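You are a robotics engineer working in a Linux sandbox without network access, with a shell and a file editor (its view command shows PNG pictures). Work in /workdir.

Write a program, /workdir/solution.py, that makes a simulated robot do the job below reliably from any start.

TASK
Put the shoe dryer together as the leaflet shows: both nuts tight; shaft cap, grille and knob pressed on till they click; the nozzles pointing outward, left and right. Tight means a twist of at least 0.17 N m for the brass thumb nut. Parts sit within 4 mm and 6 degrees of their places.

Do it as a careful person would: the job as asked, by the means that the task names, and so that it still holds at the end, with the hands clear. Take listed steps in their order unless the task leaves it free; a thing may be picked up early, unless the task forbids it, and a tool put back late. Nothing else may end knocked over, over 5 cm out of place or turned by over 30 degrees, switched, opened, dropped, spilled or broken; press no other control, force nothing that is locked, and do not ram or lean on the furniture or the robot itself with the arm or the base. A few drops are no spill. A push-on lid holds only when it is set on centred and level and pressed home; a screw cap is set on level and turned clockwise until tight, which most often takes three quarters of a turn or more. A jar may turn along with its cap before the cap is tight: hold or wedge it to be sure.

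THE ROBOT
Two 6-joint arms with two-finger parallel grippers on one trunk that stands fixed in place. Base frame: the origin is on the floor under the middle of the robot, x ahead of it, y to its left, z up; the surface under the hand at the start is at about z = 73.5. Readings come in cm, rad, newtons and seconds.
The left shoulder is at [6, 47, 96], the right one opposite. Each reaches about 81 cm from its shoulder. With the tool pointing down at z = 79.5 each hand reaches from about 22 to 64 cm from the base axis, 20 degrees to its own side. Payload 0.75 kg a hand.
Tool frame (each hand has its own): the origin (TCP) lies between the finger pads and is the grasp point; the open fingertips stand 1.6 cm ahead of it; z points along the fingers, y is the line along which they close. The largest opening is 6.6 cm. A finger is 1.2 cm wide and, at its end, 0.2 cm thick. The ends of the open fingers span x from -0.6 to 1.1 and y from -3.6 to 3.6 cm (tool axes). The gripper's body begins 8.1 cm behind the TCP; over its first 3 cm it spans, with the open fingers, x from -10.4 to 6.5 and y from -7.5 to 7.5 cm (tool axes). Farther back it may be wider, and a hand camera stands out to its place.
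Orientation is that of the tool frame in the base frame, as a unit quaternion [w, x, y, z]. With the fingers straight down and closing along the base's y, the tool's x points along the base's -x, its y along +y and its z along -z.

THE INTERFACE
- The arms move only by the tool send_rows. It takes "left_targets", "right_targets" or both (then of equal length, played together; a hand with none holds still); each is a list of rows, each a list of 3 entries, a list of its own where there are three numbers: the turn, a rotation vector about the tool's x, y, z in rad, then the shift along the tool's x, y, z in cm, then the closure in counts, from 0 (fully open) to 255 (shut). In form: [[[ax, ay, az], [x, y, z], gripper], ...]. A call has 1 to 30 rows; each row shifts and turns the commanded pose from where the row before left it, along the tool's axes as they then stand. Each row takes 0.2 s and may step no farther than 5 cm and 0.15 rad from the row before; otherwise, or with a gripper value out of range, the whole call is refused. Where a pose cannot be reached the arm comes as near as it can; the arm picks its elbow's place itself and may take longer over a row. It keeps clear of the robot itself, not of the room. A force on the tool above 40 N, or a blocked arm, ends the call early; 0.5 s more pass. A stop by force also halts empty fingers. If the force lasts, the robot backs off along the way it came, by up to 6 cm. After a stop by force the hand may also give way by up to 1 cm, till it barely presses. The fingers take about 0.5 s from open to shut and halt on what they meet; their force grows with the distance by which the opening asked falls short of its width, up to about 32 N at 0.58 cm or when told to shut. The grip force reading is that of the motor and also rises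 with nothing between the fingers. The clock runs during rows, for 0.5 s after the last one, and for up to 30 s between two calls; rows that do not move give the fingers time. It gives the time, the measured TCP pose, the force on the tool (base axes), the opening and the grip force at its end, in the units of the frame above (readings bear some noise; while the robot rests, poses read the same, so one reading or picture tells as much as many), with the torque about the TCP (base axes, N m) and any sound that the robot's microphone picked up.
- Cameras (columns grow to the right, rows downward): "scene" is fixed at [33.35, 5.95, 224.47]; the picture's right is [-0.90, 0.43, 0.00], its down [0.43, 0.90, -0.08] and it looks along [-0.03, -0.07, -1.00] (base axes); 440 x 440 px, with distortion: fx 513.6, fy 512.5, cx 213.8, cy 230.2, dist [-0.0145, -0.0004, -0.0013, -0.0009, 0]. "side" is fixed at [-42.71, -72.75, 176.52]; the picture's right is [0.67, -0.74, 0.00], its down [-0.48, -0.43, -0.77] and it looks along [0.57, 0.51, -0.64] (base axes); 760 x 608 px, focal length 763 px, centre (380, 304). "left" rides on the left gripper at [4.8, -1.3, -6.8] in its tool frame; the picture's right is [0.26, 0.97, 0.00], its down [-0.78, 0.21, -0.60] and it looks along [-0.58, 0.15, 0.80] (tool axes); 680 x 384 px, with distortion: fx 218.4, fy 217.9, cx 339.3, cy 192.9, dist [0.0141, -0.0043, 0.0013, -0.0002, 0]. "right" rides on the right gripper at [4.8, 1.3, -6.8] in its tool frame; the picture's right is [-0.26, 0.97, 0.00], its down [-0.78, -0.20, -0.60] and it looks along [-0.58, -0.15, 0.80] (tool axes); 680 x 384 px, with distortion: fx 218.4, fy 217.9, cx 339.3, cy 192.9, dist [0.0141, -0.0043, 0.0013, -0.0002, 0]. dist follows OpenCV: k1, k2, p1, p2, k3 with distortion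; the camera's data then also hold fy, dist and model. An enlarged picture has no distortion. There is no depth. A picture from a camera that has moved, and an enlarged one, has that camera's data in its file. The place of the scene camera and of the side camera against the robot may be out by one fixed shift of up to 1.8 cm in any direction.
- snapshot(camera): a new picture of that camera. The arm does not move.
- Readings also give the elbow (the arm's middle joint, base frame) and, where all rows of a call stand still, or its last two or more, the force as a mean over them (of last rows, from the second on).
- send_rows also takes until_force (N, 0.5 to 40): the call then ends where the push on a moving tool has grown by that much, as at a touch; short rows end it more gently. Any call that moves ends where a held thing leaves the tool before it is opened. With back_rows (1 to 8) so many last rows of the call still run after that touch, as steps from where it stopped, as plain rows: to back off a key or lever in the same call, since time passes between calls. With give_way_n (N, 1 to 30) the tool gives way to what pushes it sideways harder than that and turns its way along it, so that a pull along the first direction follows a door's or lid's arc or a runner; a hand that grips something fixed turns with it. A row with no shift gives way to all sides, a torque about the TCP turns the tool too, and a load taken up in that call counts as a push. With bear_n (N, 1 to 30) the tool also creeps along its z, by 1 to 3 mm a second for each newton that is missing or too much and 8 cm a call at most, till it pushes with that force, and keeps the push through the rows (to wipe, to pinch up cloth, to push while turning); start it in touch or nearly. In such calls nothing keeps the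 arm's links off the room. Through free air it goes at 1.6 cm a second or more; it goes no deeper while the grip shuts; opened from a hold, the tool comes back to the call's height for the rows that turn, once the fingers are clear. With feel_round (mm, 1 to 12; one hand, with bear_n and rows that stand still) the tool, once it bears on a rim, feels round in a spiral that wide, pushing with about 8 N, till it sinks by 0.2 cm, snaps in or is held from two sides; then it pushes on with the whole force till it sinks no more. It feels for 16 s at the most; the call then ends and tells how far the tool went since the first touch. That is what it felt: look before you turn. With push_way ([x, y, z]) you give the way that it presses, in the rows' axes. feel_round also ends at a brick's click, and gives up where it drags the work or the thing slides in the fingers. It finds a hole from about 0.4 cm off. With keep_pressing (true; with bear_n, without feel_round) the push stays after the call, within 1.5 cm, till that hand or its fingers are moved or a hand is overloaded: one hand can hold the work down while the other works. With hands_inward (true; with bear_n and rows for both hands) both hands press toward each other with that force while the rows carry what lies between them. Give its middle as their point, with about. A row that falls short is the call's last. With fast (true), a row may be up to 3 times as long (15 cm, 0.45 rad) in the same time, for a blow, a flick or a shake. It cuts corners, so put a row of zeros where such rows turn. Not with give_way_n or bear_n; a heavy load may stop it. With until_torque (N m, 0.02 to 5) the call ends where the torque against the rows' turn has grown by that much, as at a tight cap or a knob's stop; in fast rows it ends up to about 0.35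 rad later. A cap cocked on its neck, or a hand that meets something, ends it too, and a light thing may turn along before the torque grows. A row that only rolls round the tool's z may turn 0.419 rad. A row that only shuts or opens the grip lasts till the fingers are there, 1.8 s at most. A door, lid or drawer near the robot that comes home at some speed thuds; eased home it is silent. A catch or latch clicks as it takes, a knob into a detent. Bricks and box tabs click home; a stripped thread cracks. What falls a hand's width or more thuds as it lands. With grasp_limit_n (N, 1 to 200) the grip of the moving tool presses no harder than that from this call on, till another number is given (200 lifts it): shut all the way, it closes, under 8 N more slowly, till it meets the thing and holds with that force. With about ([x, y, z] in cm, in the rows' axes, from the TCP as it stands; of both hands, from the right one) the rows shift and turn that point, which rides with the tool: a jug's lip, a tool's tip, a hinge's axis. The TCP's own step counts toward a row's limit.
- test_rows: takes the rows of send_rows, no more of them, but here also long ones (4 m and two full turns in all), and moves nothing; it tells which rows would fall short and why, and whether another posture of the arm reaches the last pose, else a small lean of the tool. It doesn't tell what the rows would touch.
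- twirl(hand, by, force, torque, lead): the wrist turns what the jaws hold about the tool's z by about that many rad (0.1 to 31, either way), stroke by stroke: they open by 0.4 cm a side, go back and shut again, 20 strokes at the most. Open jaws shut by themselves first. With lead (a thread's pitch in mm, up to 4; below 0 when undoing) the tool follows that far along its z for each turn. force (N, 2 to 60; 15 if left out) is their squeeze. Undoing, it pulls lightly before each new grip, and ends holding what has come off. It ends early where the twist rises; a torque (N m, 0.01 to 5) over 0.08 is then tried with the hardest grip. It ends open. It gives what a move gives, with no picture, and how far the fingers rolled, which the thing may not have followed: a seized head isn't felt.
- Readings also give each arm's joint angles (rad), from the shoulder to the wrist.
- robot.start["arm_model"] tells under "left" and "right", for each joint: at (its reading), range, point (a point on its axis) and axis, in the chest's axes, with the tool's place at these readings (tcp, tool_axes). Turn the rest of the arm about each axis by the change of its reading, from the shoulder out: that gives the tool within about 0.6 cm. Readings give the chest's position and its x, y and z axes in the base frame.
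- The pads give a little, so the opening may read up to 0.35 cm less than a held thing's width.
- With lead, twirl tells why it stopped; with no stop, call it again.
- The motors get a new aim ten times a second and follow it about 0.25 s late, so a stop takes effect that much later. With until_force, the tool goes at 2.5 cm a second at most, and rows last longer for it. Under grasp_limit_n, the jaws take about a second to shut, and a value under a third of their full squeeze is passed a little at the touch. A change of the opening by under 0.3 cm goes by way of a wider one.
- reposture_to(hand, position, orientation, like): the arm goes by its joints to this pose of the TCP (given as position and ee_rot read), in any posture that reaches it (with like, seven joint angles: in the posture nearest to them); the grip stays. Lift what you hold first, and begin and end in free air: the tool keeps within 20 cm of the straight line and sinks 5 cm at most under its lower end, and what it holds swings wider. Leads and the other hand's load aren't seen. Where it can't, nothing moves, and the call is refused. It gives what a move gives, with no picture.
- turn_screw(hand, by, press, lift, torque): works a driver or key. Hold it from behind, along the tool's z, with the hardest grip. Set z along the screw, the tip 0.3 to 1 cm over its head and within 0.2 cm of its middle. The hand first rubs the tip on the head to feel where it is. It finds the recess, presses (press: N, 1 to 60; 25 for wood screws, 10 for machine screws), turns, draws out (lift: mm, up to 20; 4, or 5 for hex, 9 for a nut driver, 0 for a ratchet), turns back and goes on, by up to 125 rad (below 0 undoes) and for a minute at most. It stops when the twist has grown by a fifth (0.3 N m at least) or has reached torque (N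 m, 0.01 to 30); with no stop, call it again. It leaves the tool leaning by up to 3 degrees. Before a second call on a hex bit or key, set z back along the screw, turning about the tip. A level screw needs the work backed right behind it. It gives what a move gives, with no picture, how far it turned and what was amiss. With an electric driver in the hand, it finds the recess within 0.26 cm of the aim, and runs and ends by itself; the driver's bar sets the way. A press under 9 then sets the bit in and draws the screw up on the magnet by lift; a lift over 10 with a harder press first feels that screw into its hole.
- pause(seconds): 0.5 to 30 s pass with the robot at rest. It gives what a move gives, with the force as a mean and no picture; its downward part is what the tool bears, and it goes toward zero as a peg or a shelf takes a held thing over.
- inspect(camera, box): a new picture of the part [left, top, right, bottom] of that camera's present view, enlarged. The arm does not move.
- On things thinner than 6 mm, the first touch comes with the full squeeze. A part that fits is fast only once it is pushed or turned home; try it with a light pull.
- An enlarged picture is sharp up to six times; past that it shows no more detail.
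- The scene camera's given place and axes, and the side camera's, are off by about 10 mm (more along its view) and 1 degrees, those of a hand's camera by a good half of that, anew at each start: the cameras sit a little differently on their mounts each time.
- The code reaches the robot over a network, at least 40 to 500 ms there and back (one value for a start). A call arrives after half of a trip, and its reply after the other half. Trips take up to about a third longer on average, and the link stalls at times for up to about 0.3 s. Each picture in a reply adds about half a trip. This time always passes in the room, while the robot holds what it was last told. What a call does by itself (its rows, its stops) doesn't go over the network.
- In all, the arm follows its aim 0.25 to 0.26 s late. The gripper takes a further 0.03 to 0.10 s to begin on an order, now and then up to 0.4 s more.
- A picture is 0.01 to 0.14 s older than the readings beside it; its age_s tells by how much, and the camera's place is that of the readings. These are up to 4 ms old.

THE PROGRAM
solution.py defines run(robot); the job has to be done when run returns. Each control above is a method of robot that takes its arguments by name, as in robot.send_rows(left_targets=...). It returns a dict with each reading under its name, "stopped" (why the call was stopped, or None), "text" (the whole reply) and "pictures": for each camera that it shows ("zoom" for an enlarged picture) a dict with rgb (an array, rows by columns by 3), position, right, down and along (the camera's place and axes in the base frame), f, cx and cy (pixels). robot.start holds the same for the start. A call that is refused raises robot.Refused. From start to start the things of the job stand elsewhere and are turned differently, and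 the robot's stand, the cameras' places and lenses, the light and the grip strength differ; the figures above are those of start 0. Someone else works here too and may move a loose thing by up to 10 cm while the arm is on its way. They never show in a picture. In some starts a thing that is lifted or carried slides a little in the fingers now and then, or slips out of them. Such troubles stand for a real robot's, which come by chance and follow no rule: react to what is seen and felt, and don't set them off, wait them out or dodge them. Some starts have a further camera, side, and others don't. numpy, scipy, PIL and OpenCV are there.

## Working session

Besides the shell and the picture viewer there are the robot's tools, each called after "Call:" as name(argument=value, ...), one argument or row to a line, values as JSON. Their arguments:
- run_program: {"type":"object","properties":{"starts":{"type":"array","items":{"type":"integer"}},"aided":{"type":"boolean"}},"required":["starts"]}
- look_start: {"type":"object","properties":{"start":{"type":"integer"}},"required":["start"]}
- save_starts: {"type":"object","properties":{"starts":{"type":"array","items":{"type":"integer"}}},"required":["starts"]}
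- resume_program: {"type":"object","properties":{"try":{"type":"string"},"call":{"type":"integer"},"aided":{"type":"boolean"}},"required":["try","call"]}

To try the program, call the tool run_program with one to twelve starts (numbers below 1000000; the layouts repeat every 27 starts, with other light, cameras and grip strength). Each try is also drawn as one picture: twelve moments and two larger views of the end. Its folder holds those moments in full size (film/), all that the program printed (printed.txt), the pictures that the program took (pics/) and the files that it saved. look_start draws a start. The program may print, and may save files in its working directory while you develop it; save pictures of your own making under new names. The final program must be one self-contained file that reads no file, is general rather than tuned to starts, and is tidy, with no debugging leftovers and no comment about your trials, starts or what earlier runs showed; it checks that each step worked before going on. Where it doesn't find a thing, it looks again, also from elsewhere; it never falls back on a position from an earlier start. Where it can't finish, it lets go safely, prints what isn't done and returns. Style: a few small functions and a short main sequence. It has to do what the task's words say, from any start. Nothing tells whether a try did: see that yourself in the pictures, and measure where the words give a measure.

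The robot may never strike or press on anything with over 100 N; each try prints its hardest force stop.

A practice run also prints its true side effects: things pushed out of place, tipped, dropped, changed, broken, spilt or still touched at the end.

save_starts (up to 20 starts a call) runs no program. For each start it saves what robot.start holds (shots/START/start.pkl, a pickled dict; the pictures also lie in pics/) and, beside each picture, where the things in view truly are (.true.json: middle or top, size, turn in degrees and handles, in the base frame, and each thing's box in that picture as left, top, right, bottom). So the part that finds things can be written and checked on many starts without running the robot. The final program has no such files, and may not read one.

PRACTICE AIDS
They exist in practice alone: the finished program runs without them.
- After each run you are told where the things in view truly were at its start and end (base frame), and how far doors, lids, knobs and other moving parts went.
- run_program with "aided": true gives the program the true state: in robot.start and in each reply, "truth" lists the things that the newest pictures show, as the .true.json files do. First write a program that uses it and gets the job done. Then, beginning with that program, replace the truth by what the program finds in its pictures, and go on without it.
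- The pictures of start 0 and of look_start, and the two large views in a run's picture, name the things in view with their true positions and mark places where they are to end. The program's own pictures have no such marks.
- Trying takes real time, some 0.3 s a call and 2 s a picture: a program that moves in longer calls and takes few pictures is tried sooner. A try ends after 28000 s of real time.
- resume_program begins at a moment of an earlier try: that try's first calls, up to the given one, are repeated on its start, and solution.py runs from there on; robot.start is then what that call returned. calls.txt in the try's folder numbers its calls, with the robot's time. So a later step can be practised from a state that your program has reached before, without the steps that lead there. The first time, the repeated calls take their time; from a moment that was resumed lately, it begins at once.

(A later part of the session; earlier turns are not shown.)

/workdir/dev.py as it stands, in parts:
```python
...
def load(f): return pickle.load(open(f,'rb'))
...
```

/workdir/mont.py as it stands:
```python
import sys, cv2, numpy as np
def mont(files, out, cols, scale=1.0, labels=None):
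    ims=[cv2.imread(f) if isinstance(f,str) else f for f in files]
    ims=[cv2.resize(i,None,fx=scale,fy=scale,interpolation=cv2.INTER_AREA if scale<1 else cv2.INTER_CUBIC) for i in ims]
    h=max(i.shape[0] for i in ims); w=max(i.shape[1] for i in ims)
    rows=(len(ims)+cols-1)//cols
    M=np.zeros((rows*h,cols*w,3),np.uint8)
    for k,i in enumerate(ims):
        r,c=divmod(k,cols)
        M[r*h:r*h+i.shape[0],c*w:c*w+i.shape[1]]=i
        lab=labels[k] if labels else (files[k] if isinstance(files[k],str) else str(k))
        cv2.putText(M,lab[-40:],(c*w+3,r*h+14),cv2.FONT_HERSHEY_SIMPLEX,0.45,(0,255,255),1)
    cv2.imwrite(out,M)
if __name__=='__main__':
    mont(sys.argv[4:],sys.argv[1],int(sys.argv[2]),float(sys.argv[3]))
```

```bash
cd /workdir && cat src/j_hands.py src/k_job.py; cat exp/common.py exp/full.py
```

```text
# ---------------------------------------------------------------- picking up and putting on

def unspun(kind, T, like):
    """A round thing's pose T, turned about its axis to be nearest to another."""
    return pose(T[:3, 3], between(like[:3, 2], T[:3, 2]) @ like[:3, :3]) if kind in ROUND else T


def hover_over(thing, tool):
    """The tool drawn back till its fingertips are clear of the thing."""
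    return backed(tool, 3.6 - carry(inv(tool) @ thing.T, thing.shape.corners)[:, 2].min())


def track(cell, arm, thing, reach, tilt=0.7, guesses=()):
    """Measure a resting thing's pose from close by; tell whether it was seen."""
    view = cell.screened(arm.look(thing.middle(), thing.shape.radius + reach), thing)
    tilt, fits = 8 if thing.kind == "nozzle" else tilt, []
    nearer = unit(view.eye - thing.middle())
    for T in [*guesses, thing.T, shifted(thing.T, 0.7 * nearer), shifted(thing.T, -0.7 * nearer)]:
        fits.append(locate(thing.shape, [view], T, doubt((2, 2, 0.3), (tilt, tilt, 15)), reach))
        if fits[-1].score > 0.55 and len(fits) > len(guesses):
            break
    fit = max(fits, key=lambda fit: fit.score * (fit.count >= 40))
    print("  track", thing.kind, round(fit.score, 2), fit.count, offset(fit.T, thing.T)[:3], offset(fit.T, thing.T)[3:] / DEG)  #dbg
    show(view, (thing.shape, fit.T))  #dbg
    if fit.score < 0.37 or fit.count < 40:
        return False
    thing.T = unspun(thing.kind, fit.T, thing.T)
    return True


def check_hold(arm, view=None, reach=0.6):
    """Measure how the load sits in the fingers."""
    thing, axes = arm.load, arm.tool()[:3, :3]
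    view = view or arm.look(thing.middle(), thing.shape.radius + 0.6)
    fit = locate(thing.shape, [view], thing.T, doubt((0.4, 0.15, 0.3), (2, 5, 3), axes), reach)
    if fit.score < 0.45:
        slid = [locate(thing.shape, [view], T, doubt((1, 0.15, 1), (2, 15, 5), axes), 1.5)
                for a in (0, -15, 15) for T in [nudged(thing.T, np.r_[0, 0, 0, a * DEG * axes[:, 1]], carry(arm.tool(), UP))]]
        fit = max([fit] + slid, key=lambda f: f.score * min(1, f.count / (fit.count + 1)) + 0.08 * (f is fit))
    print("  hold", round(fit.score, 2), fit.count, arm.width, offset(inv(arm.tool()) @ fit.T, arm.held) * np.r_[1, 1, 1, [1 / DEG] * 3])  #dbg
    show(view, (thing.shape, fit.T))  #dbg
    if fit.score > 0.3:
        thing.T = unspun(thing.kind, fit.T, thing.T)
        arm.held = inv(arm.tool()) @ thing.T


def roomy_opening(cell, thing, tool, slacks):
    """The widest of these openings for which there is room round a thing."""
    terrain, tool = cell.bench.terrain(thing), shifted(tool, 0.4 * UP)
    widths = [opening(thing.kind, slack) for slack in slacks]
    return max((w for w in widths if terrain.clearance(carry(tool, hand_points(w))) >= 0.4), default=opening(thing.kind))


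def reach_for(cell, arm, thing, tool):
    """Bring the open fingers round a thing, watching it on the way."""
    grip, tilt = inv(thing.T) @ tool, 5 if cell.bench.on_housing(thing) else 0.7
    arm.closure = closure_for(roomy_opening(cell, thing, tool, (1.1, 1.45, 1.8)))
    cell.travel(arm, shifted(hover_over(thing, tool), UP))
    for look, reach in enumerate((2.0, 1.0, 0.6, 0.6)):
        before = thing.middle()
        if not track(cell, arm, thing, reach, tilt):
            cell.bench.ghosts.append(thing)
            raise Trouble(f"the {thing.kind} is not where it was", thing)
        arm.glide(hover_over(thing, thing.T @ grip))
        if look and norm(thing.middle() - before) < 0.3:
            break
    arm.glide(backed(thing.T @ grip, 1.4), 1.0, until_force=12)
    if arm.ease(thing.T @ grip, 8) > 0.6:
        arm.glide(hover_over(thing, arm.tool()), 1.0)
        raise Trouble(f"the fingers do not get round the {thing.kind}")
    print("  at pick", offset(arm.tool(), thing.T @ grip)[:3])  #dbg


def pick(cell, move):
    arm, thing = cell.use(move.side), move.thing
    reach_for(cell, arm, thing, move.pick)
    arm.load, arm.held = thing, inv(arm.tool()) @ thing.T
    arm.grip(0)
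    arm.follow(cell.rising(arm, arm.tool(), 4))
    check_hold(arm)
    return arm


def tool_for(cell, arm, goal):
    """The tool's pose that brings the load to the goal, in the handiest of its like turns."""
    kind = arm.load.kind
    turns = range(0, 360, 6) if kind in ROUND else [0, 180] if kind == "filter" else [0]
    tools = np.array([goal @ flat(0, 0, 0, a * DEG) @ inv(arm.held) for a in turns])
    for terrain, lift in ((cell.bench.terrain(arm.load), 0), (cell.bench.terrain(arm.load), 0.8), (None, 0.8)):
        cost = efforts(arm.chain, tools + pose(lift * UP) - np.eye(4), terrain, opening(kind))
        if cost.min() < np.inf:
            return tools[cost.argmin()]
    return tools[norm(arm.chain.wrist(tools), axis=1).argmin()]


def goal_for(cell, slot, like):
    """The slot's pose, in the one of its equal turns that is nearest to another pose."""
    goals = [cell.bench.housing.T @ slot.place @ flat(0, 0, 0, a) for a in (0, math.pi * (slot.kind == "filter"))]
    return unspun(slot.kind, min(goals, key=lambda T: norm(T - like)), like)


def sight_seat(cell, arm, slot):
    """The slot's pose and the load's, measured in one enlarged view."""
    goal = goal_for(cell, slot, arm.load.T)
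    rim = shifted(goal, UP * (slot.rim - slot.place[2, 3]))[:3, 3]
    view = arm.look((rim + arm.load.middle()) / 2, arm.load.shape.radius + 1.5 + norm(rim - arm.load.middle()) / 2)
    check_hold(arm, view, 0.3)
    if slot.kind == "nozzle":
        base = min((t for t in cell.bench.things if t.slot and "tube" in t.kind), key=lambda t: norm(t.T[:2, 3] - goal[:2, 3]))
        shape, view, unsure, reach = base.shape, cell.screened(view, base), doubt((0.4, 0.4, 0.15), 0.7), 0.8
    else:
        base, (shape, view), unsure, reach = cell.bench.housing, cell.landmark(view), doubt((0.15, 0.15, 0.05), 0.2), 0.3
    fit = locate(shape, [view], base.T, unsure, reach)
    seen = unspun(base.kind, fit.T, base.T) @ inv(base.T) @ goal if fit.score > 0.3 else goal
    print("  seat", round(fit.score, 2), fit.count, offset(seen, goal)[:3], "load off", offset(arm.load.T, seen) * np.r_[1, 1, 1, [1 / DEG] * 3])  #dbg
    show(view, (shape, fit.T))  #dbg
    return seen


def creep(arm, goal, lift):
    """Lower the load in small steps, steering it over its seat and feeling round; tell whether it went in."""
    calm, touches, arm.snapped = arm.force[2], 0, False
    for k in range(45):
        miss, push = offset(goal, arm.load.T), arm.force[2] - calm
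        height = -miss[2] - lift
        print("     ", k, -miss[:2], round(height, 2), arm.force, miss[3:] / DEG)  #dbg
        if arm.snapped or height < -0.35 or touches > (16 if lift > 0.5 else 5):
            break
        touches += touches > 0 or push > 3 and height < 0.4
        aside = min(0.06 + 0.01 * touches, 0.2) * (touches > 2) * np.array([math.cos(0.7 * touches), math.sin(0.7 * touches)])
        sink = -max(0.14, 0.3 * height) if push < 3.5 else 0.05 * (push > 8)
        arm.nudge(np.r_[0.7 * (miss[:2] + aside), sink, 0.3 * miss[3:]], arm.load.T[:3, 3])
    return arm.snapped or height < (-0.2 if lift > 0.5 else 0.2)


def press(arm, goal, lift):
    """Push the load down till it clicks or sits; tell whether it is in."""
    thing = arm.load
    if not arm.snapped and lift > 0.5:
        arm.ease(shifted(goal, -0.3 * UP) @ inv(arm.held), 6)
    for force in range(6, 36 if thing.kind in SNAPPING else 12, 2):
        if arm.snapped or thing.kind not in SNAPPING and thing.T[2, 3] < goal[2, 3] + 0.25 + 0.6 * (thing.kind == "nut"):
            break
        arm.bear(force * UP, arm.held[:3, 3])
        print("   press", force, offset(arm.load.T, goal)[:3], arm.force, arm.lag / DEG)  #dbg
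    if thing.kind in SNAPPING:
        thing.fast = arm.snapped
        return thing.fast
    check_hold(arm)
    print("   in", offset(arm.load.T, goal)[:3])  #dbg
    return thing.T[2, 3] < goal[2, 3] + lift - 0.45


def let_go(cell, arm):
    """Open as wide as there is room, and draw back."""
    thing, arm.load = arm.load, None
    arm.relax()
    arm.grip(roomy_opening(cell, thing, arm.tool(), (1.1, 1.5, 2.0, 2.6)))
    arm.glide(hover_over(thing, arm.tool()), 1.0)


def put_down(cell, arm, goal):
    thing, tool = arm.load, tool_for(cell, arm, goal)
    goal = tool @ arm.held
    cell.travel(arm, shifted(tool, 3 * UP))
    check_hold(arm)
    arm.glide(shifted(goal, UP) @ inv(arm.held), 1.0, until_force=10)
    if arm.ease(shifted(goal, -0.8 * UP) @ inv(arm.held), 4) > 1.8:
        raise Trouble(f"something keeps the {thing.kind} off the table")
    let_go(cell, arm)
    if not track(cell, arm, thing, 1.5):
        raise Trouble(f"the {thing.kind} did not stay where it was put", thing)


def insert(cell, arm, slot):
    """Bring the load to its slot and put it in."""
    lift = slot.rim - slot.place[2, 3]
    cell.travel(arm, shifted(tool_for(cell, arm, cell.bench.housing.T @ slot.place), UP * (lift + 3)))
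    for _ in range(3):
        cell.sight_housing(arm)
        arm.glide(shifted(sight_seat(cell, arm, slot), UP * (lift + 0.8)) @ inv(arm.held), 0.7)
        goal = sight_seat(cell, arm, slot)
        cell.calibration.doubt_housing(0.1, 0.2 * DEG)
        if creep(arm, goal, lift) and press(arm, goal, lift):
            return
        arm.glide(shifted(arm.tool(), UP * (goal[2, 3] + lift + 3 - arm.load.T[2, 3])), 0.7)
    raise Trouble(f"the {slot.kind} does not go in")


def confirm(cell, arm, thing, slot):
    """Look at a thing that should be in its slot, and note it as fitted if it is; tell whether it was seen."""
    before = thing.T
    cell.sight_housing(arm)
    goal = goal_for(cell, slot, before)
    if not thing.fast and not track(cell, arm, thing, 1.0, 4, [goal]):
        return False
    miss = offset(thing.T, goal_for(cell, slot, thing.T), thing.shape.middle)
    print("  FINAL", thing.kind, thing.fast, miss * np.r_[1, 1, 1, [1 / DEG] * 3])  #dbg
    sits = norm(miss[:2]) < 0.8 and miss[2] < (1.05 if slot.kind == "nut" else 0.5) and abs(miss[3:]).max() < 4.5 * DEG
    if thing.fast or sits and slot.kind not in SNAPPING:
        thing.slot, thing.T = slot, goal_for(cell, slot, thing.T)
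    return True


def mount(cell, arm, slot):
    """Fit the load into its slot, let go and see that it sits."""
    thing = arm.load
    insert(cell, arm, slot)
    let_go(cell, arm)
    if not confirm(cell, arm, thing, slot):
        raise Trouble(f"the {thing.kind} is not to be seen in its place", thing)
    if not thing.slot:
        raise Trouble(f"the {thing.kind} does not sit right")


def run_down(cell, arm, nut, grip, angle):
    """Spin a nut down its stud in long strokes with a light grip, till it resists."""
    first = arm.q[5]
    for _ in range(math.ceil(44 / angle)):
        arm.grip(2.1)
        arm.nudge(np.array([0, 0, -0.1, 0, 0, 0]), nut.middle())
        stopped = arm.spin(angle, until_torque=0.1)
        print("   stroke", arm.q[5], arm.force, arm.reply[arm.side + "_moment"], arm.width, str(stopped)[:60])  #dbg
        arm.grip(3.8)
        arm.spin(first - arm.q[5])
        if not track(cell, arm, nut, 0.5):
            raise Trouble("the nut is not on its stud", nut)
        print("   nut", offset(nut.T, goal_for(cell, nut.slot, nut.T))[:3], "tool", offset(arm.tool(), shifted(grip, nut.T[:3, 3]))[:3])  #dbg
        if norm((arm.tool() - grip)[:3, 3] - nut.T[:3, 3]) > 0.2:
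            arm.ease(shifted(grip, nut.T[:3, 3]), 8)
        if stopped:
            return


def tighten(cell, nut):
    """Run a nut down and twist it tight."""
    nut.T = shifted(goal_for(cell, nut.slot, nut.T), 0.5 * UP)
    cost, side, tool, angle = cell.bench.strokes(nut.T, cell.bench.terrain(nut))
    if cost == np.inf:
        raise Trouble("no hand gets over the nut")
    arm, grip = cell.use(side), shifted(tool, -nut.T[:3, 3])
    print("TIGHTEN", side, round(cost, 1), angle, tool[:3, 2])  #dbg
    reach_for(cell, arm, nut, tool)
    run_down(cell, arm, nut, grip, angle)
    arm.spin(angle / 3)
    for _ in range(6):
        arm.note(cell.robot.twirl(hand=side, by=3, lead=1.0, torque=0.25))
        print("   twirl", arm.reply["stopped"], arm.reply.get("fingers rolled"), arm.q[5], arm.width, (arm.tool()[:3, 3] - nut.T[:3, 3]))  #dbg
        if arm.reply["stopped"]:
            break
    tight, arm.lag = "twist" in (arm.reply["stopped"] or ""), np.zeros(6)
    arm.grip(4.4)
    arm.glide(hover_over(nut, arm.tool()), 1.0)
    cell.calibration.doubt_housing(0.3, 1 * DEG)
    cell.sight_housing(arm)
    seat = goal_for(cell, nut.slot, nut.T)
    if not track(cell, arm, nut, 1.0, 0.7, [seat]):
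        raise Trouble("the nut is not on its stud", nut)
    print("  TIGHT", tight, offset(nut.T, seat)[:3])  #dbg
    nut.fast, nut.T = tight and nut.T[2, 3] < seat[2, 3] + 0.35, seat
    if not nut.fast:
        raise Trouble("the nut is not tight yet")


def tug(cell, site):
    """Slide the housing to the site by one of its walls."""
    housing, move = cell.bench.housing, cell.bench.tugs(site, cell.bench.terrain())
    if move.cost == np.inf:
        raise Trouble("no hand gets at the housing's wall")
    arm, grip = cell.use(move.side), inv(housing.T) @ move.pick
    arm.closure = closure_for(2.2)
    cell.travel(arm, backed(move.pick, 5))
    cell.sight_housing(arm)
    arm.glide(backed(housing.T @ grip, 3))
    if arm.ease(housing.T @ grip, 8) < 0.7:
        arm.grip(0)
        grip = inv(housing.T) @ arm.tool()
        arm.glide(site @ grip, 1.0)
        print("  tugged", offset(arm.tool(), site @ grip) * np.r_[1, 1, 1, [1 / DEG] * 3], arm.force, arm.reply["stopped"])  #dbg
        arm.relax()
        cell.calibration.doubt_housing(1.5, 6 * DEG, arm.tool() @ inv(grip))
        cell.shift_housing(cell.calibration.housing())
        arm.grip(2.2)
    arm.glide(backed(arm.tool(), 5))
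    cell.study_housing(move.side, 1, 5)


# ---------------------------------------------------------------- the job

def carry_out(cell, move):
    if move.cost == np.inf:
        raise Trouble("there is no way to get at the part")
    print("MOVE", move.thing.kind, move.side, bool(move.slot), round(move.cost, 1), move.pick[:3, 3], move.pick[:3, 2], move.goal[:3, 3])  #dbg
    if move.slot and move.slot.kind == "lid":
        arm = cell.use(move.side)
        cell.travel(arm, shifted(move.goal @ inv(move.thing.T) @ move.pick, 5 * UP))
        cell.sight_housing(arm)
    arm = pick(cell, move)
    if move.slot:
        mount(cell, arm, move.slot)
    else:
        put_down(cell, arm, move.goal)


def free_hands(cell):
    """Set down whatever is held."""
    for arm in cell.arms.values():
        if arm.load:
            put_down(cell, arm, cell.bench.parking(arm.load, arm.chain, arm.held))
        elif arm.width < 1.5:
            arm.grip(1.8)


def look_for_lost(cell, thing, slot):
    """Look from close by for a thing that was lost over the housing: in its slot, then beside it."""
    bench, place = cell.bench, thing.middle()
    level = FEET + (DECK if bench.fitted(SLOTS["lid"][0]) else RIM if thing.kind == "lid" else 0.55)
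    thing.slot = None
    if slot and slot.kind == thing.kind:
        thing.T = goal_for(cell, slot, thing.T)
        arm = cell.peer(thing.middle(), np.array([6, 9, 13]) + thing.shape.radius)
        if confirm(cell, arm, thing, slot):
            return bench.things.append(thing)
    place[2] = TABLE + level
    cell.scan(cell.peer(place, (14, 18, 24)), thing.kind, (bench.housing.middle(), 15), level)


def recover(cell, lost, slot):
    """After trouble: empty the hands, and find out where everything is."""
    free_hands(cell)
    while lost:
        thing = lost.pop()
        if thing in cell.bench.things:
            cell.bench.things.remove(thing)
        if box_gaps(cell.bench.housing.T, thing.middle()[None, :2])[0] < 2 and thing.T[2, 3] > TABLE + 0.3:
            look_for_lost(cell, thing, slot)
    cell.take_stock()


def persist(cell, step, done, slot=None):
    """Repeat a step till it is done."""
    troubles, lost, shaken = 0, [], False
    for _ in range(20):
        try:
            if shaken:
                recover(cell, lost, slot)
            if done():
                return
            shaken = False
            step()
        except Trouble as trouble:
            print("Trouble:", trouble)
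            troubles, shaken = troubles + 1, True
            lost += [trouble.lost] if trouble.lost else []
            cell.bench.failed += [cell.arms[cell.busy].tool()] if cell.busy else []
            if troubles > 6:
                raise
    raise Trouble("the parts keep being in each other's way")


def bring_in_reach(cell):
    """Clear a way and slide the housing to where the arms can do every step."""
    bench = cell.bench
    for kind in GRIPS:
        for _ in range(bench.missing(kind)):
            cell.search(kind)
    site = bench.best_site()
    bench.reserved = bench.swept(site)
    print("SITE", bench.housing.T[:3, 3], site[:3, 3])  #dbg

    def step():
        way = [thing for thing in bench.loose() if bench.in_path(site, carry(thing.T, thing.shape.corners))]
        carry_out(cell, cheapest(bench.aside(thing, []) for thing in way)) if way else tug(cell, site)

    persist(cell, step, lambda: norm((bench.housing.T - site)[:2, 3]) < 1.5)
    bench.reserved = []


def is_done(bench, slot):
    thing = bench.fitted(slot)
    return thing is not None and (thing.fast or slot.kind != "nut")


def fill(cell, slot):
    def step():
        if cell.bench.fitted(slot):
            return tighten(cell, cell.bench.fitted(slot))
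        if not cell.bench.loose(slot.kind):
            cell.search(slot.kind)
        move = cell.bench.next_move(slot)
        carry_out(cell, move)
        if move.slot is not slot:
            move.thing.slot = None

    persist(cell, step, lambda: is_done(cell.bench, slot), slot)
    print("== done", slot.kind, "call", cell.robot.n, "cpu", round(time.process_time()), "wall", round(time.time() - T0))  #dbg


def review(cell):
    """See from above that no nozzle has been brushed since it was put on; look closer at any that seems so."""
    bench, view = cell.bench, cell.overview()
    housing = cell.fit_housing(view, (2,)).T
    for slot in SLOTS["nozzle"]:
        nozzle, T = bench.fitted(slot), housing @ slot.place
        view.blockers = [hull for thing in bench.things if thing is not nozzle for hull in thing.hulls()]
        fit = locate(nozzle.shape, [view], T, doubt((1, 1, 0.1), (1, 1, 15)), 1.0)
        print("  REVIEW", round(fit.score, 2), offset(fit.T, T) * np.r_[1, 1, 1, [1 / DEG] * 3])  #dbg
        if fit.score < 0.25 or abs(offset(fit.T, T)[5]) > 4 * DEG:
            bench.things.remove(nozzle)
            look_for_lost(cell, nozzle, slot)
            fill(cell, slot)


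def stand_down(cell):
    """Leave the hands empty and clear, as far as that can be done."""
    for step in (free_hands, free_hands, lambda cell: cell.use(None)):
        try:
            step(cell)
        except (Trouble, cell.robot.Refused) as trouble:
            print("Trouble:", trouble)


def run(robot):
    cell = Cell(robot)
    try:
        cell.calibrate()
        cell.take_stock()
        save(cell, "survey")  #dbg
        bring_in_reach(cell)
        for slots in SLOTS.values():
            for slot in cell.bench.in_order(slots):
                fill(cell, slot)
        review(cell)
    except (Trouble, robot.Refused) as trouble:
        print("Stopped:", trouble)
    stand_down(cell)
    undone = [slot.kind for slot in ALL_SLOTS if not is_done(cell.bench, slot)]
    print("Not done: " + ", ".join(undone) if undone else "The shoe dryer is put together.")


import pickle,sys,os
np.set_printoptions(precision=2,suppress=True,linewidth=200)
SHOWN=[0]; TRUTH={}; AUDITS=[0]
NAMES={'dryer housing':'housing','dryer lid':'lid','yellow fan wheel':'fan','red shaft cap':'cap','blue filter':'filter','green charcoal pot':'pot','long air tube':'long tube','short air tube':'short tube','orange nozzle':'nozzle'}
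def audit(cell,view):
    n=cell.robot.n; tr={(t['name'],)+tuple(np.round(t['centre'])):t for k in range(n-9,n+1) for t in TRUTH.get(k,[])}
    for t in tr.values():
        k=NAMES.get(t['name']); c=np.array(t['centre'])
        if k:
            d=min([norm((x.middle()-c)[:2]) for x in cell.bench.all(k)],default=99)
            if d>(1.2 if k!='nozzle' else 1.8 if t.get('tilt',0)<5 else 3.5): print('  AUDIT',k,c,t.get('tilt',0),round(d,1))
    if AUDITS[0]<3: pickle.dump(dict(pic=view.dump,camera=view.camera,truth=list(tr.values()),start={k:v for k,v in cell.robot.start.items() if k!='pictures'}),open('over%d.pkl'%AUDITS[0],'wb'))
    AUDITS[0]+=1; show(view,*[(t.shape,t.T) for t in cell.bench.things])
def show(view,*fits):
    im=(255*(view.rgb[:,:,::-1]/255.)**0.7).astype('u1').copy()
    for shape,T in fits:
        rows=view.visible(shape,T,3000)
        if len(rows):
            _,at,n=view.project(rows,T); d,s=view.nearest_edges(at,n,rows[:,6],3)
            for a,dd,ss in zip(at,d,s): cv2.circle(im,tuple(np.round(a*4).astype(int)),3,(0,255,0) if abs(dd)<1.5 and ss>.25 else (0,0,255),-1,cv2.LINE_AA,2)
    os.makedirs('o',exist_ok=True); cv2.imwrite('o/%03d.jpg'%SHOWN[0],im); print('     [o%03d]'%SHOWN[0]); SHOWN[0]+=1
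class Counted:
    def __init__(s,robot,n=0): s.r,s.n,s.start,s.Refused=robot,n,robot.start,robot.Refused
    def __getattr__(s,k):
        f=getattr(s.r,k)
        def g(**kw):
            s.n+=1; r=f(**kw); s.last=r
            for t in r.get('truth',[]): TRUTH.setdefault(s.n,[]).append(t)
            for l in r['text'].splitlines():
                if any(w in l.lower() for w in('sound','click','heard','thud','short','crack')): print('    TEXT',s.n,l[:300])
            return r
        return g
def save(cell,tag):
    b=cell.bench; slots=[s for v in SLOTS.values() for s in v]
    st=dict(n=cell.robot.n,start=cell.robot.start,cal=(cell.calibration.state,cell.calibration.cover),busy=cell.busy,ground=b.ground,table=b.table,
      things=[(t.kind,t.T,[i for i,s in enumerate(slots) if s is t.slot]) for t in b.things],
      stiction={s:a.stiction for s,a in cell.arms.items()},arms={s:(a.lag,a.closure,b.things.index(a.load) if a.load else None,a.held,a.reply) for s,a in cell.arms.items()})
    import gzip; pickle.dump(st,gzip.open(f'st_{tag}.pkl','wb',1)); print('== saved',tag,'call',cell.robot.n,flush=True)
def restore(robot,f):
    import gzip; st=pickle.load(gzip.open(f)); robot=Counted(robot,st['n']); robot.start=st['start']; cell=Cell(robot); b=cell.bench; slots=[s for v in SLOTS.values() for s in v]
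    cell.calibration.state,cell.calibration.cover=st['cal']; cell.busy,b.ground,b.table=st['busy'],st['ground'],st['table']
    for k,T,i in st['things']: b.things.append(Thing(k,T)); b.things[-1].slot=slots[i[0]] if i else None
    for s,(lag,cl,ld,held,reply) in st['arms'].items():
        a=cell.arms[s]; a.lag,a.closure,a.load,a.held=lag,cl,None if ld is None else b.things[ld],held; a.note(reply)
        if 'stiction' in st: a.stiction=st['stiction'][s]
    return cell
def logged(f):
    def run(robot):
        sys.stdout=open('log.txt','w',buffering=1)
        try: f(robot)
        except Exception:
            import traceback; traceback.print_exc(file=sys.stdout)
        finally: sys.stdout.close(); sys.stdout=sys.__stdout__
    return run
def brief(r): return ' | '.join(l for l in r['text'].splitlines() if not any(l.startswith(w) for w in('left_pos','right_pos','left_ee','right_ee','chest','left_joint','right_joint','left_elbow','right_elbow','left_mean','right_mean','left_grasp','right_grasp')))
START=int(os.getcwd().split('start')[-1]) if 'start' in os.getcwd() else -1
import time
T0=time.time(); _run=run
@logged
def run(robot): _run(Counted(robot))
```

```bash
cd /workdir && cat dev.py && cat t18.py && cat t20.py && python - <<'E'
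import pickle,glob,numpy as np
np.set_printoptions(precision=1,suppress=True,linewidth=200)
for n in list(range(27))+list(range(100,140)):
    s=pickle.load(open(f'shots/{n}/start.pkl','rb'))
    p=s['pictures']; c=p['scene']
    t=f"{n:3d} L{n%27:2d} scene {np.array(c['position'])} tilt {np.degrees(np.arccos(-c['along'][2])):4.0f} f {c['f']:.0f} {c['rgb'].shape[:2]}"
    if 'side' in p:
        c=p['side']; t+=f" side {np.array(c['position'])} tilt {np.degrees(np.arccos(-c['along'][2])):4.0f} f {c['f']:.0f}"
    print(t)
E
```

```text
import sys,pickle,glob,time,os
sys.path.insert(0,'/workdir')
from mont import mont
PAR={}
def P(n,v): return PAR.setdefault(n,v)
for f in sorted(glob.glob('/workdir/src/[a-y]_*.py')): exec(compile(open(f).read(),f,'exec'))
np.set_printoptions(precision=2,suppress=True,linewidth=200)
def quat(q): return Rotation.from_quat([q[1],q[2],q[3],q[0]]).as_matrix()
def campose(p):
    u,_,v=np.linalg.svd(np.c_[p['right'],p['down'],p['along']]); return pose(p['position'],u@v)
def load(f): return pickle.load(open(f,'rb'))
def overlay(view,shape,T,col=(0,255,0),im=None,gamma=0.7):
    if im is None: im=(255*(view.rgb[:,:,::-1]/255.)**gamma).astype('u1').copy()
    rows=view.visible(shape,T,3000)
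    if len(rows):
        _,at,n=view.project(rows,T); d,s=view.nearest_edges(at,n,rows[:,6],3)
        for a,dd,ss in zip(at,d,s): cv2.circle(im,tuple(np.round(a*4).astype(int)),3,col if abs(dd)<1.5 and ss>.25 else (0,0,255),-1,cv2.LINE_AA,2)
    return im
def merge(tiles,k=3):
    f=tiles[0]['f']; n=440*k
    cx=max(t['cx'] for t in tiles); cy=max(t['cy'] for t in tiles); rgb=np.zeros((n,n,3),'u1')
    for t in tiles:
        s=f/t['f']; M=np.array([[s,0,cx-s*t['cx']],[0,s,cy-s*t['cy']]])
        cv2.warpAffine(t['rgb'],M,(n,n),rgb,cv2.INTER_LINEAR,cv2.BORDER_TRANSPARENT)
    return dict(tiles[0],rgb=rgb,f=f,cx=cx,cy=cy)
import json
def pic(f):
    p=json.load(open(f[:-4]+'.json')); p={k:(np.array(v) if isinstance(v,list) else v) for k,v in p.items()}; p['rgb']=cv2.imread(f)[:,:,::-1]; return p
def survey(s): return load(glob.glob(f'/workdir/runs/*_start{s}/survey.pkl')[0])
NAMES={'dryer housing':'housing','dryer lid':'lid','yellow fan wheel':'fan','red shaft cap':'cap','blue filter':'filter','green charcoal pot':'pot','long air tube':'long tube','short air tube':'short tube','orange nozzle':'nozzle'}
def truths(tr):
    out={}
    for t in tr:
        if t['name'] not in NAMES: continue
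        k=NAMES[t['name']]; T=flat(*t['centre'][:2],t['foot_top_z'][0],t.get('yaw',0)*DEG)
        if k=='nozzle' and t.get('tilt',0)<5: T=T@pose((-1.4,0,0))
        out[(k,)+tuple(np.round(t['centre'],0))]=(k,T,t)
    return list(out.values())
def scene_view(s):
    d=survey(s); m=merge(d['tiles']); V=View(m,campose(m)); tr=truths(d['truth'])
    H=[T for k,T,t in tr if k=='housing'][0]
    f=locate(SHAPES['housing'],[V],H,doubt([5,5,.01],[.01,.01,3]),6)
    return d,m,View(m,H@inv(f.T)@V.camera),tr
def rectify(V,T,x,y,k=20,grid=True):
    xs,ys=np.meshgrid(np.arange(-x,x,1/k),np.arange(y,-y,-1/k))
    at=V.pixels(carry(T,np.stack([xs,ys,0*xs],-1))).astype('f4')
    im=cv2.remap(V.rgb,at[...,0],at[...,1],cv2.INTER_CUBIC)[:,:,::-1].copy()
    if grid:
        for a in range(-x,x+1):
            for b in range(-y,y+1): cv2.circle(im,(int((a+x)*k),int((y-b)*k)),2 if a%5==0 and b%5==0 else 0,(0,255,0),-1)
    return im
def bench_of(s):
    th,g,tb,am,cp=load(f'/workdir/v/things{s}.pkl'); st={'arm_model':am,'chest position':cp}
    B=Bench({a:Chain(st,a) for a in SIDES}); B.things=[Thing(*t) for t in th]; B.ground,B.table=g,tb; return B
def draw_bench(B,marks=()):
    top=B.terrain().levels[0]; im=cv2.applyColorMap((np.sqrt((top-TABLE).clip(0,30)/30)*255).astype('u1'),cv2.COLORMAP_JET); im[~B.table]//=2
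    for T in marks: cv2.polylines(im,[Terrain.cells(carry(T,[(13.5,7.5,0),(-13.5,7.5,0),(-13.5,-7.5,0),(13.5,-7.5,0)]))[:,::-1].astype('i4')],True,(255,255,255))
    return im[::-1,::-1][40:440,100:850].copy()
from dev import *
import io,contextlib
for s in map(int,sys.argv[1:]):
    d=survey(s); m=merge(d['tiles']); tr=truths(d['truth']); cal=Calibration(d['start'])
    V=Survey(m,campose(m),PLATFORM.hulls); buf=io.StringIO()
    with contextlib.redirect_stdout(buf):
        fix=[T for k,T,t in tr if k=='housing'][0]@inv(V.take('housing',1)[0])
        V=Survey(m,fix@campose(m),PLATFORM.hulls); H=[T for k,T,t in tr if k=='housing'][0]; H[2,3]=TABLE+FEET
        cal.mounts['scene']=campose(m); cal.state[-3:]=*H[:2,3],yaw_of(H); cal.cover[-3:,-3:]=np.diag([.01,.01,1e-5])
        V=View(m,campose(m)); T=inv(fix)@H; cal.see_housing('scene',None,V,refine(SHAPES['housing'],[V],T,T,doubt(1,1)))
        V=Survey(m,cal.camera('scene'),PLATFORM.hulls); V.edge=V.table_edge(); B=Bench(cal.chains)
        for kind in KINDS:
            B.things+=[Thing(kind,T) for T in V.take(kind,KINDS[kind].count)]
            if kind=='lid': V.claim_backdrop()
    B.furnish(); V.claim([h for t in B.all('stand') for h in t.hulls()])
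    ground,table=V.clutter(B.grid)
    pickle.dump(([(t.kind,t.T) for t in B.things],ground,table,d['start']['arm_model'],d['start']['chest position']),open(f'v/things{s}.pkl','wb'))
    bad=[]
    for k,T,t in tr:
        c=np.array(t['centre']); ds=[norm((x.middle()-c)[:2]) for x in B.all(k)]
        if not ds or min(ds)>(1.2 if k!='nozzle' else 1.6 if t.get('tilt',0)<5 else 3.5): bad.append((k,c[:2].tolist(),np.round(min(ds,default=99),1)))
        elif k=='nozzle' and abs(math.acos(B.all(k)[np.argmin(ds)].T[2,2])/DEG-t.get('tilt',0))>15: bad.append((k,c[:2].tolist(),'tilt'))
    if bad: print('BAD',bad,'\n',buf.getvalue())
    print(s,len(B.things),[l.split()[-5] if 0 else ' '.join(l.split()[1:3]) for l in buf.getvalue().splitlines() if l.split()[1] in('nut','knob','rack')],[k for k in KINDS if len(B.all(k))<KINDS[k].count],flush=True)
from dev import *
ALL=[s for v in SLOTS.values() for s in v]
def lean(T): return math.acos(-T[2,2])/DEG
def dump(B,s,slot):
    pickle.dump(([(t.kind,t.T.copy(),[i for i,x in enumerate(ALL) if x is t.slot]) for t in B.things],[i for i,x in enumerate(ALL) if x is slot][0]),open(f'v/fail{s}_{slot.kind[:3]}.pkl','wb'))
def undump(s,k):
    B=bench_of(s); th,i=load(f'v/fail{s}_{k}.pkl'); B.things=[]
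    for k,T,j in th: B.things.append(Thing(k,T)); B.things[-1].slot=ALL[j[0]] if j else None
    return B,ALL[i]
def sim(s):
    B=bench_of(s); t0=time.process_time(); H=B.housing.T
    if os.environ.get('CACHE') and os.path.exists(f'v/site{s}.pkl'):
        site,h=load(f'v/site{s}.pkl'); site=H if np.allclose(site,H) else site
    else: site=B.best_site(); h=0; pickle.dump((site,h),open(f'v/site{s}.pkl','wb'))
    txt=f'{s}: H({H[0,3]:.0f},{H[1,3]:.0f})->({site[0,3]:.0f},{site[1,3]:.0f}) h={h:.0f} [{time.process_time()-t0:.0f}s]'; n=0; dumped=set()
    if site is not H:
        B.reserved=B.swept(site)
        for k in range(10):
            way=[t for t in B.loose() if B.in_path(site,carry(t.T,t.shape.corners))]
            if not way: break
            m=cheapest(B.aside(t,[]) for t in way)
            if m.thing is None or m.cost==np.inf: txt+=' CANNOT CLEAR '+str([t.kind for t in way]); break
            m.thing.T=m.goal; txt+=f' ~{m.thing.kind}'; n+=1
        m=B.tugs(site,B.terrain()); txt+=f' tug {m.side[0]}{m.cost:.0f} |'; B.housing.T=site; B.reserved=[]
    for name,slots in SLOTS.items():
        for slot in B.in_order(slots):
            if not B.loose(slot.kind): txt+=' none:'+slot.kind; continue
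            for k in range(4):
                m=B.next_move(slot)
                if (m.cost==np.inf or m.slot is not slot) and slot.kind not in dumped: dump(B,s,slot); dumped|={slot.kind} if m.cost==np.inf or k else set()
                if m.cost==np.inf: txt+=f' FAIL:{slot.kind}'; break
                m.thing.T=m.goal
                if m.slot is slot: m.thing.slot=slot; txt+=f' {m.side[0]}{lean(m.pick):.0f}'+(f'(c{m.cost:.0f})' if m.cost>12 else ''); break
                txt+=f' {"^" if m.slot else "~"}{m.thing.kind}'; n+=1
            else: txt+=' LOOP:'+slot.kind
            if not B.fitted(slot): t=B.loose(slot.kind)[0]; t.slot=slot; t.T=B.housing.T@slot.place
            if slot.kind=='nut':
                t=B.fitted(slot); c=B.strokes(shifted(t.T,.5*UP),B.terrain(t)); txt+=f'[{c[0]:.0f},{c[3]:.1f}]'
    print(txt,f'extra={n} {time.process_time()-t0:.0f}s',flush=True)
if __name__=='__main__':
    for s in sys.argv[1:]: sim(int(s))
  0 L 0 scene [ 33.4   6.  224.5] tilt    5 f 514 (440, 440) side [-42.7 -72.8 176.5] tilt   50 f 763
  1 L 1 scene [  2.4   1.  220.8] tilt   15 f 546 (440, 440) side [  80.5 -104.3  186.5] tilt   41 f 709
  2 L 2 scene [ 19.9   3.3 184.9] tilt    9 f 455 (440, 440) side [ 19.2  82.1 140.5] tilt   49 f 697
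  3 L 3 scene [ 56.4   7.4 185.8] tilt    8 f 345 (440, 440) side [  -0.2 -124.7  201.7] tilt   47 f 835
  4 L 4 scene [ 21.2  -7.3 185.5] tilt   10 f 380 (440, 440) side [-24.7 -88.2 174.8] tilt   46 f 829
  5 L 5 scene [ 40.7  10.1 184.4] tilt   10 f 399 (440, 440) side [-28.6  94.6 213.1] tilt   41 f 835
  6 L 6 scene [  3.9   3.9 185.3] tilt   14 f 380 (440, 440) side [ 61.5  78.5 144.6] tilt   48 f 670
  7 L 7 scene [ 56.1   3.2 187.2] tilt   10 f 394 (440, 440) side [-36.4 -92.8 212.9] tilt   43 f 835
  8 L 8 scene [ 41.6   3.2 188.2] tilt    6 f 356 (440, 440) side [  1.9 -87.3 188.9] tilt   39 f 835
  9 L 9 scene [  9.2   2.3 185.9] tilt   12 f 417 (440, 440) side [  3.4 -84.8 138.5] tilt   53 f 835
 10 L10 scene [ 28.5  36.8 177.4] tilt   21 f 386 (440, 440) side [ 10.7  76.8 138.7] tilt   53 f 635
 11 L11 scene [  9.5   2.6 183.7] tilt   12 f 397 (440, 440) side [ 76.2  41.3 166.3] tilt   33 f 550
 12 L12 scene [ 17.4 -10.3 185.2] tilt   14 f 391 (440, 440) side [ 74.8 -49.5 169.8] tilt   31 f 504
 13 L13 scene [ 35.5  -2.6 189.5] tilt    3 f 383 (440, 440) side [ -9.4 129.7 202.8] tilt   45 f 835
 14 L14 scene [ 11.9  -4.9 213.8] tilt   14 f 546 (440, 440) side [ 49.8  70.7 138.9] tilt   53 f 630
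 15 L15 scene [ 12.3 -12.4 180.1] tilt   16 f 349 (440, 440) side [ 52.5 -72.5 151.8] tilt   39 f 671
 16 L16 scene [ -3.9  21.6 212.5] tilt   23 f 535 (440, 440) side [ 32.8  87.8 145.5] tilt   47 f 574
 17 L17 scene [  4.5   2.1 182.8] tilt   18 f 448 (440, 440) side [ 50.4 -74.6 142.8] tilt   51 f 640
 18 L18 scene [  6.7  -3.  178.8] tilt   21 f 379 (440, 440) side [ 81.3  45.6 163.2] tilt   36 f 622
 19 L19 scene [ 11.   -6.1 184.4] tilt   15 f 362 (440, 440) side [ 69.7  63.2 157.2] tilt   40 f 678
 20 L20 scene [ 16.1  -8.5 181.9] tilt   16 f 338 (440, 440) side [ 54.8  70.9 150.6] tilt   44 f 599
 21 L21 scene [ 16.6 -77.6 196.7] tilt   32 f 539 (440, 440) side [ 73.3 -73.3 151.1] tilt   43 f 548
 22 L22 scene [ 67.4  43.4 157.3] tilt   39 f 397 (440, 440) side [-23.1  54.6 180.4] tilt   43 f 835
 23 L23 scene [ 13.   24.5 185.7] tilt   17 f 395 (440, 440) side [ 76.2 -53.2 161.1] tilt   36 f 547
 24 L24 scene [ 20.1  -3.5 183.8] tilt   11 f 422 (440, 440) side [ 75.1 -71.3 157.2] tilt   39 f 539
 25 L25 scene [ -2.2   3.8 214.7] tilt   24 f 540 (440, 440) side [ 25.4  69.2 144.5] tilt   48 f 669
 26 L26 scene [  8.9  31.1 214.7] tilt   21 f 580 (440, 440) side [ 26.3  75.7 146.9] tilt   47 f 593
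100 L19 scene [ -8.1  -2.9 216. ] tilt   20 f 522 (440, 440) side [-27.8  92.7 226. ] tilt   34 f 835
101 L20 scene [  0.9 -10.  213.9] tilt   19 f 484 (440, 440) side [ 75.9 -51.6 160.4] tilt   37 f 547
102 L21 scene [ 23.3   8.8 182.9] tilt   16 f 437 (440, 440) side [  24.1 -105.2  173.3] tilt   46 f 801
103 L22 scene [   3.  -120.   159.2] tilt   55 f 600 (440, 440) side [ 62.2  59.5 140.6] tilt   47 f 690
104 L23 scene [-12.5  20.5 215.5] tilt   22 f 519 (440, 440) side [ 51.9 -76.8 145.9] tilt   45 f 634
105 L24 scene [ 16.7   4.2 182. ] tilt   13 f 408 (440, 440) side [ 74.   38.7 167.8] tilt   32 f 605
106 L25 scene [ 28.   -2.9 187.5] tilt   10 f 417 (440, 440) side [-11.6  61.3 187.7] tilt   41 f 835
107 L26 scene [ 24.4   3.6 186.5] tilt   11 f 403 (440, 440) side [ 81.2  98.5 166.6] tilt   49 f 835
108 L 0 scene [ 57.8   7.6 186.2] tilt   13 f 380 (440, 440) side [-28.4 -57.1 146.2] tilt   55 f 563
109 L 1 scene [ 14.2  -8.4 188.6] tilt   12 f 375 (440, 440) side [ 25.2  47.3 168.1] tilt   30 f 621
110 L 2 scene [ -9.1 -19.6 210.5] tilt   26 f 498 (440, 440) side [ 11.1  79.2 141.3] tilt   49 f 835
111 L 3 scene [ 25.2 -19.7 184.3] tilt   14 f 379 (440, 440) side [ 17.1 -86.3 187.8] tilt   39 f 760
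112 L 4 scene [ 15.8   4.6 183.3] tilt   11 f 404 (440, 440) side [  6.7 -87.  192.1] tilt   35 f 829
113 L 5 scene [ 20.   -3.4 184.4] tilt    7 f 382 (440, 440) side [ 79.3  28.5 167.8] tilt   34 f 674
114 L 6 scene [-16.2  -3.5 215.2] tilt   22 f 535 (440, 440) side [ 37.5  75.1 155.9] tilt   40 f 622
115 L 7 scene [ 65.3 -22.6 219.2] tilt   15 f 506 (440, 440) side [ 10.4  71.7 148.3] tilt   46 f 638
116 L 8 scene [ 12.9  10.6 182.6] tilt   20 f 436 (440, 440) side [ -8.6 -82.8 187.7] tilt   40 f 801
117 L 9 scene [ -0.7 -18.9 219. ] tilt   17 f 481 (440, 440) side [ 63.4  54.1 164.1] tilt   35 f 584
118 L10 scene [ 22.9  19.  181.4] tilt   18 f 453 (440, 440) side [ 11.7 -48.7 162.9] tilt   34 f 632
119 L11 scene [  3.1 -23.7 181.6] tilt   25 f 328 (440, 440) side [ 79.5 -87.2 141.4] tilt   54 f 719
120 L12 scene [ 13.5 -20.  182.5] tilt   22 f 401 (440, 440) side [ 21.1 105.7 166. ] tilt   49 f 835
121 L13 scene [  2.2  -4.5 182.2] tilt   20 f 360 (440, 440) side [ 74.6 -81.1 185.6] tilt   41 f 767
122 L14 scene [ 66.6  -7.5 180.7] tilt   14 f 417 (440, 440) side [ 12.8  45.9 158.7] tilt   38 f 703
123 L15 scene [ -1.4 -10.9 212.7] tilt   19 f 503 (440, 440) side [ -32.4 -129.4  175.9] tilt   57 f 835
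124 L16 scene [  4.8  38.  213. ] tilt   21 f 506 (440, 440) side [ 80.8 -45.  160.4] tilt   38 f 572
125 L17 scene [ 28.7  22.4 222.5] tilt   10 f 532 (440, 440) side [ 30.   79.7 154.9] tilt   41 f 609
126 L18 scene [ 59.8 -11.1 184. ] tilt    8 f 408 (440, 440) side [ 10.3 -45.3 168.8] tilt   32 f 650
127 L19 scene [  9.   -1.8 184.4] tilt   16 f 369 (440, 440) side [ 12.4  87.5 137. ] tilt   52 f 659
128 L20 scene [ 24.6  -4.7 219.3] tilt    8 f 467 (440, 440) side [ -5.3  72.8 187.7] tilt   37 f 835
129 L21 scene [ 34.5   5.5 185.1] tilt   10 f 441 (440, 440) side [ -1.7  57.6 194.8] tilt   35 f 778
130 L22 scene [ 15.6 -12.4 182.9] tilt   11 f 363 (440, 440) side [ 29.1 -87.7 151.6] tilt   43 f 648
131 L23 scene [ 24.9  24.4 223.5] tilt   10 f 536 (440, 440) side [  9.8 -65.7 156.8] tilt   42 f 703
132 L24 scene [ 10.4  -2.7 217.4] tilt   13 f 533 (440, 440) side [ 79.3 -95.2 183.3] tilt   40 f 748
133 L25 scene [ 15.5  13.  181.7] tilt   24 f 421 (440, 440) side [ 84.  -66.4 161.3] tilt   36 f 550
134 L26 scene [ 25.3  17.9 184.8] tilt   16 f 421 (440, 440) side [ -11.8 -114.7  208.8] tilt   43 f 835
135 L 0 scene [ 57.5 -13.9 186.7] tilt   10 f 362 (440, 440) side [-35.1 -68.7 185.8] tilt   44 f 767
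136 L 1 scene [ 66.3 -23.  188.7] tilt   15 f 400 (440, 440) side [ 18.6  48.5 165.4] tilt   34 f 577
137 L 2 scene [  7.5   3.2 181.5] tilt   16 f 453 (440, 440) side [ 75.3 -67.3 142.7] tilt   47 f 647
138 L 3 scene [ 14.  -36.  214.8] tilt   18 f 502 (440, 440) side [ 78.8  68.4 144.9] tilt   48 f 628
139 L 4 scene [ 15.6  20.9 179. ] tilt   16 f 379 (440, 440) side [   6.2 -119.5  154.4] tilt   55 f 835
```

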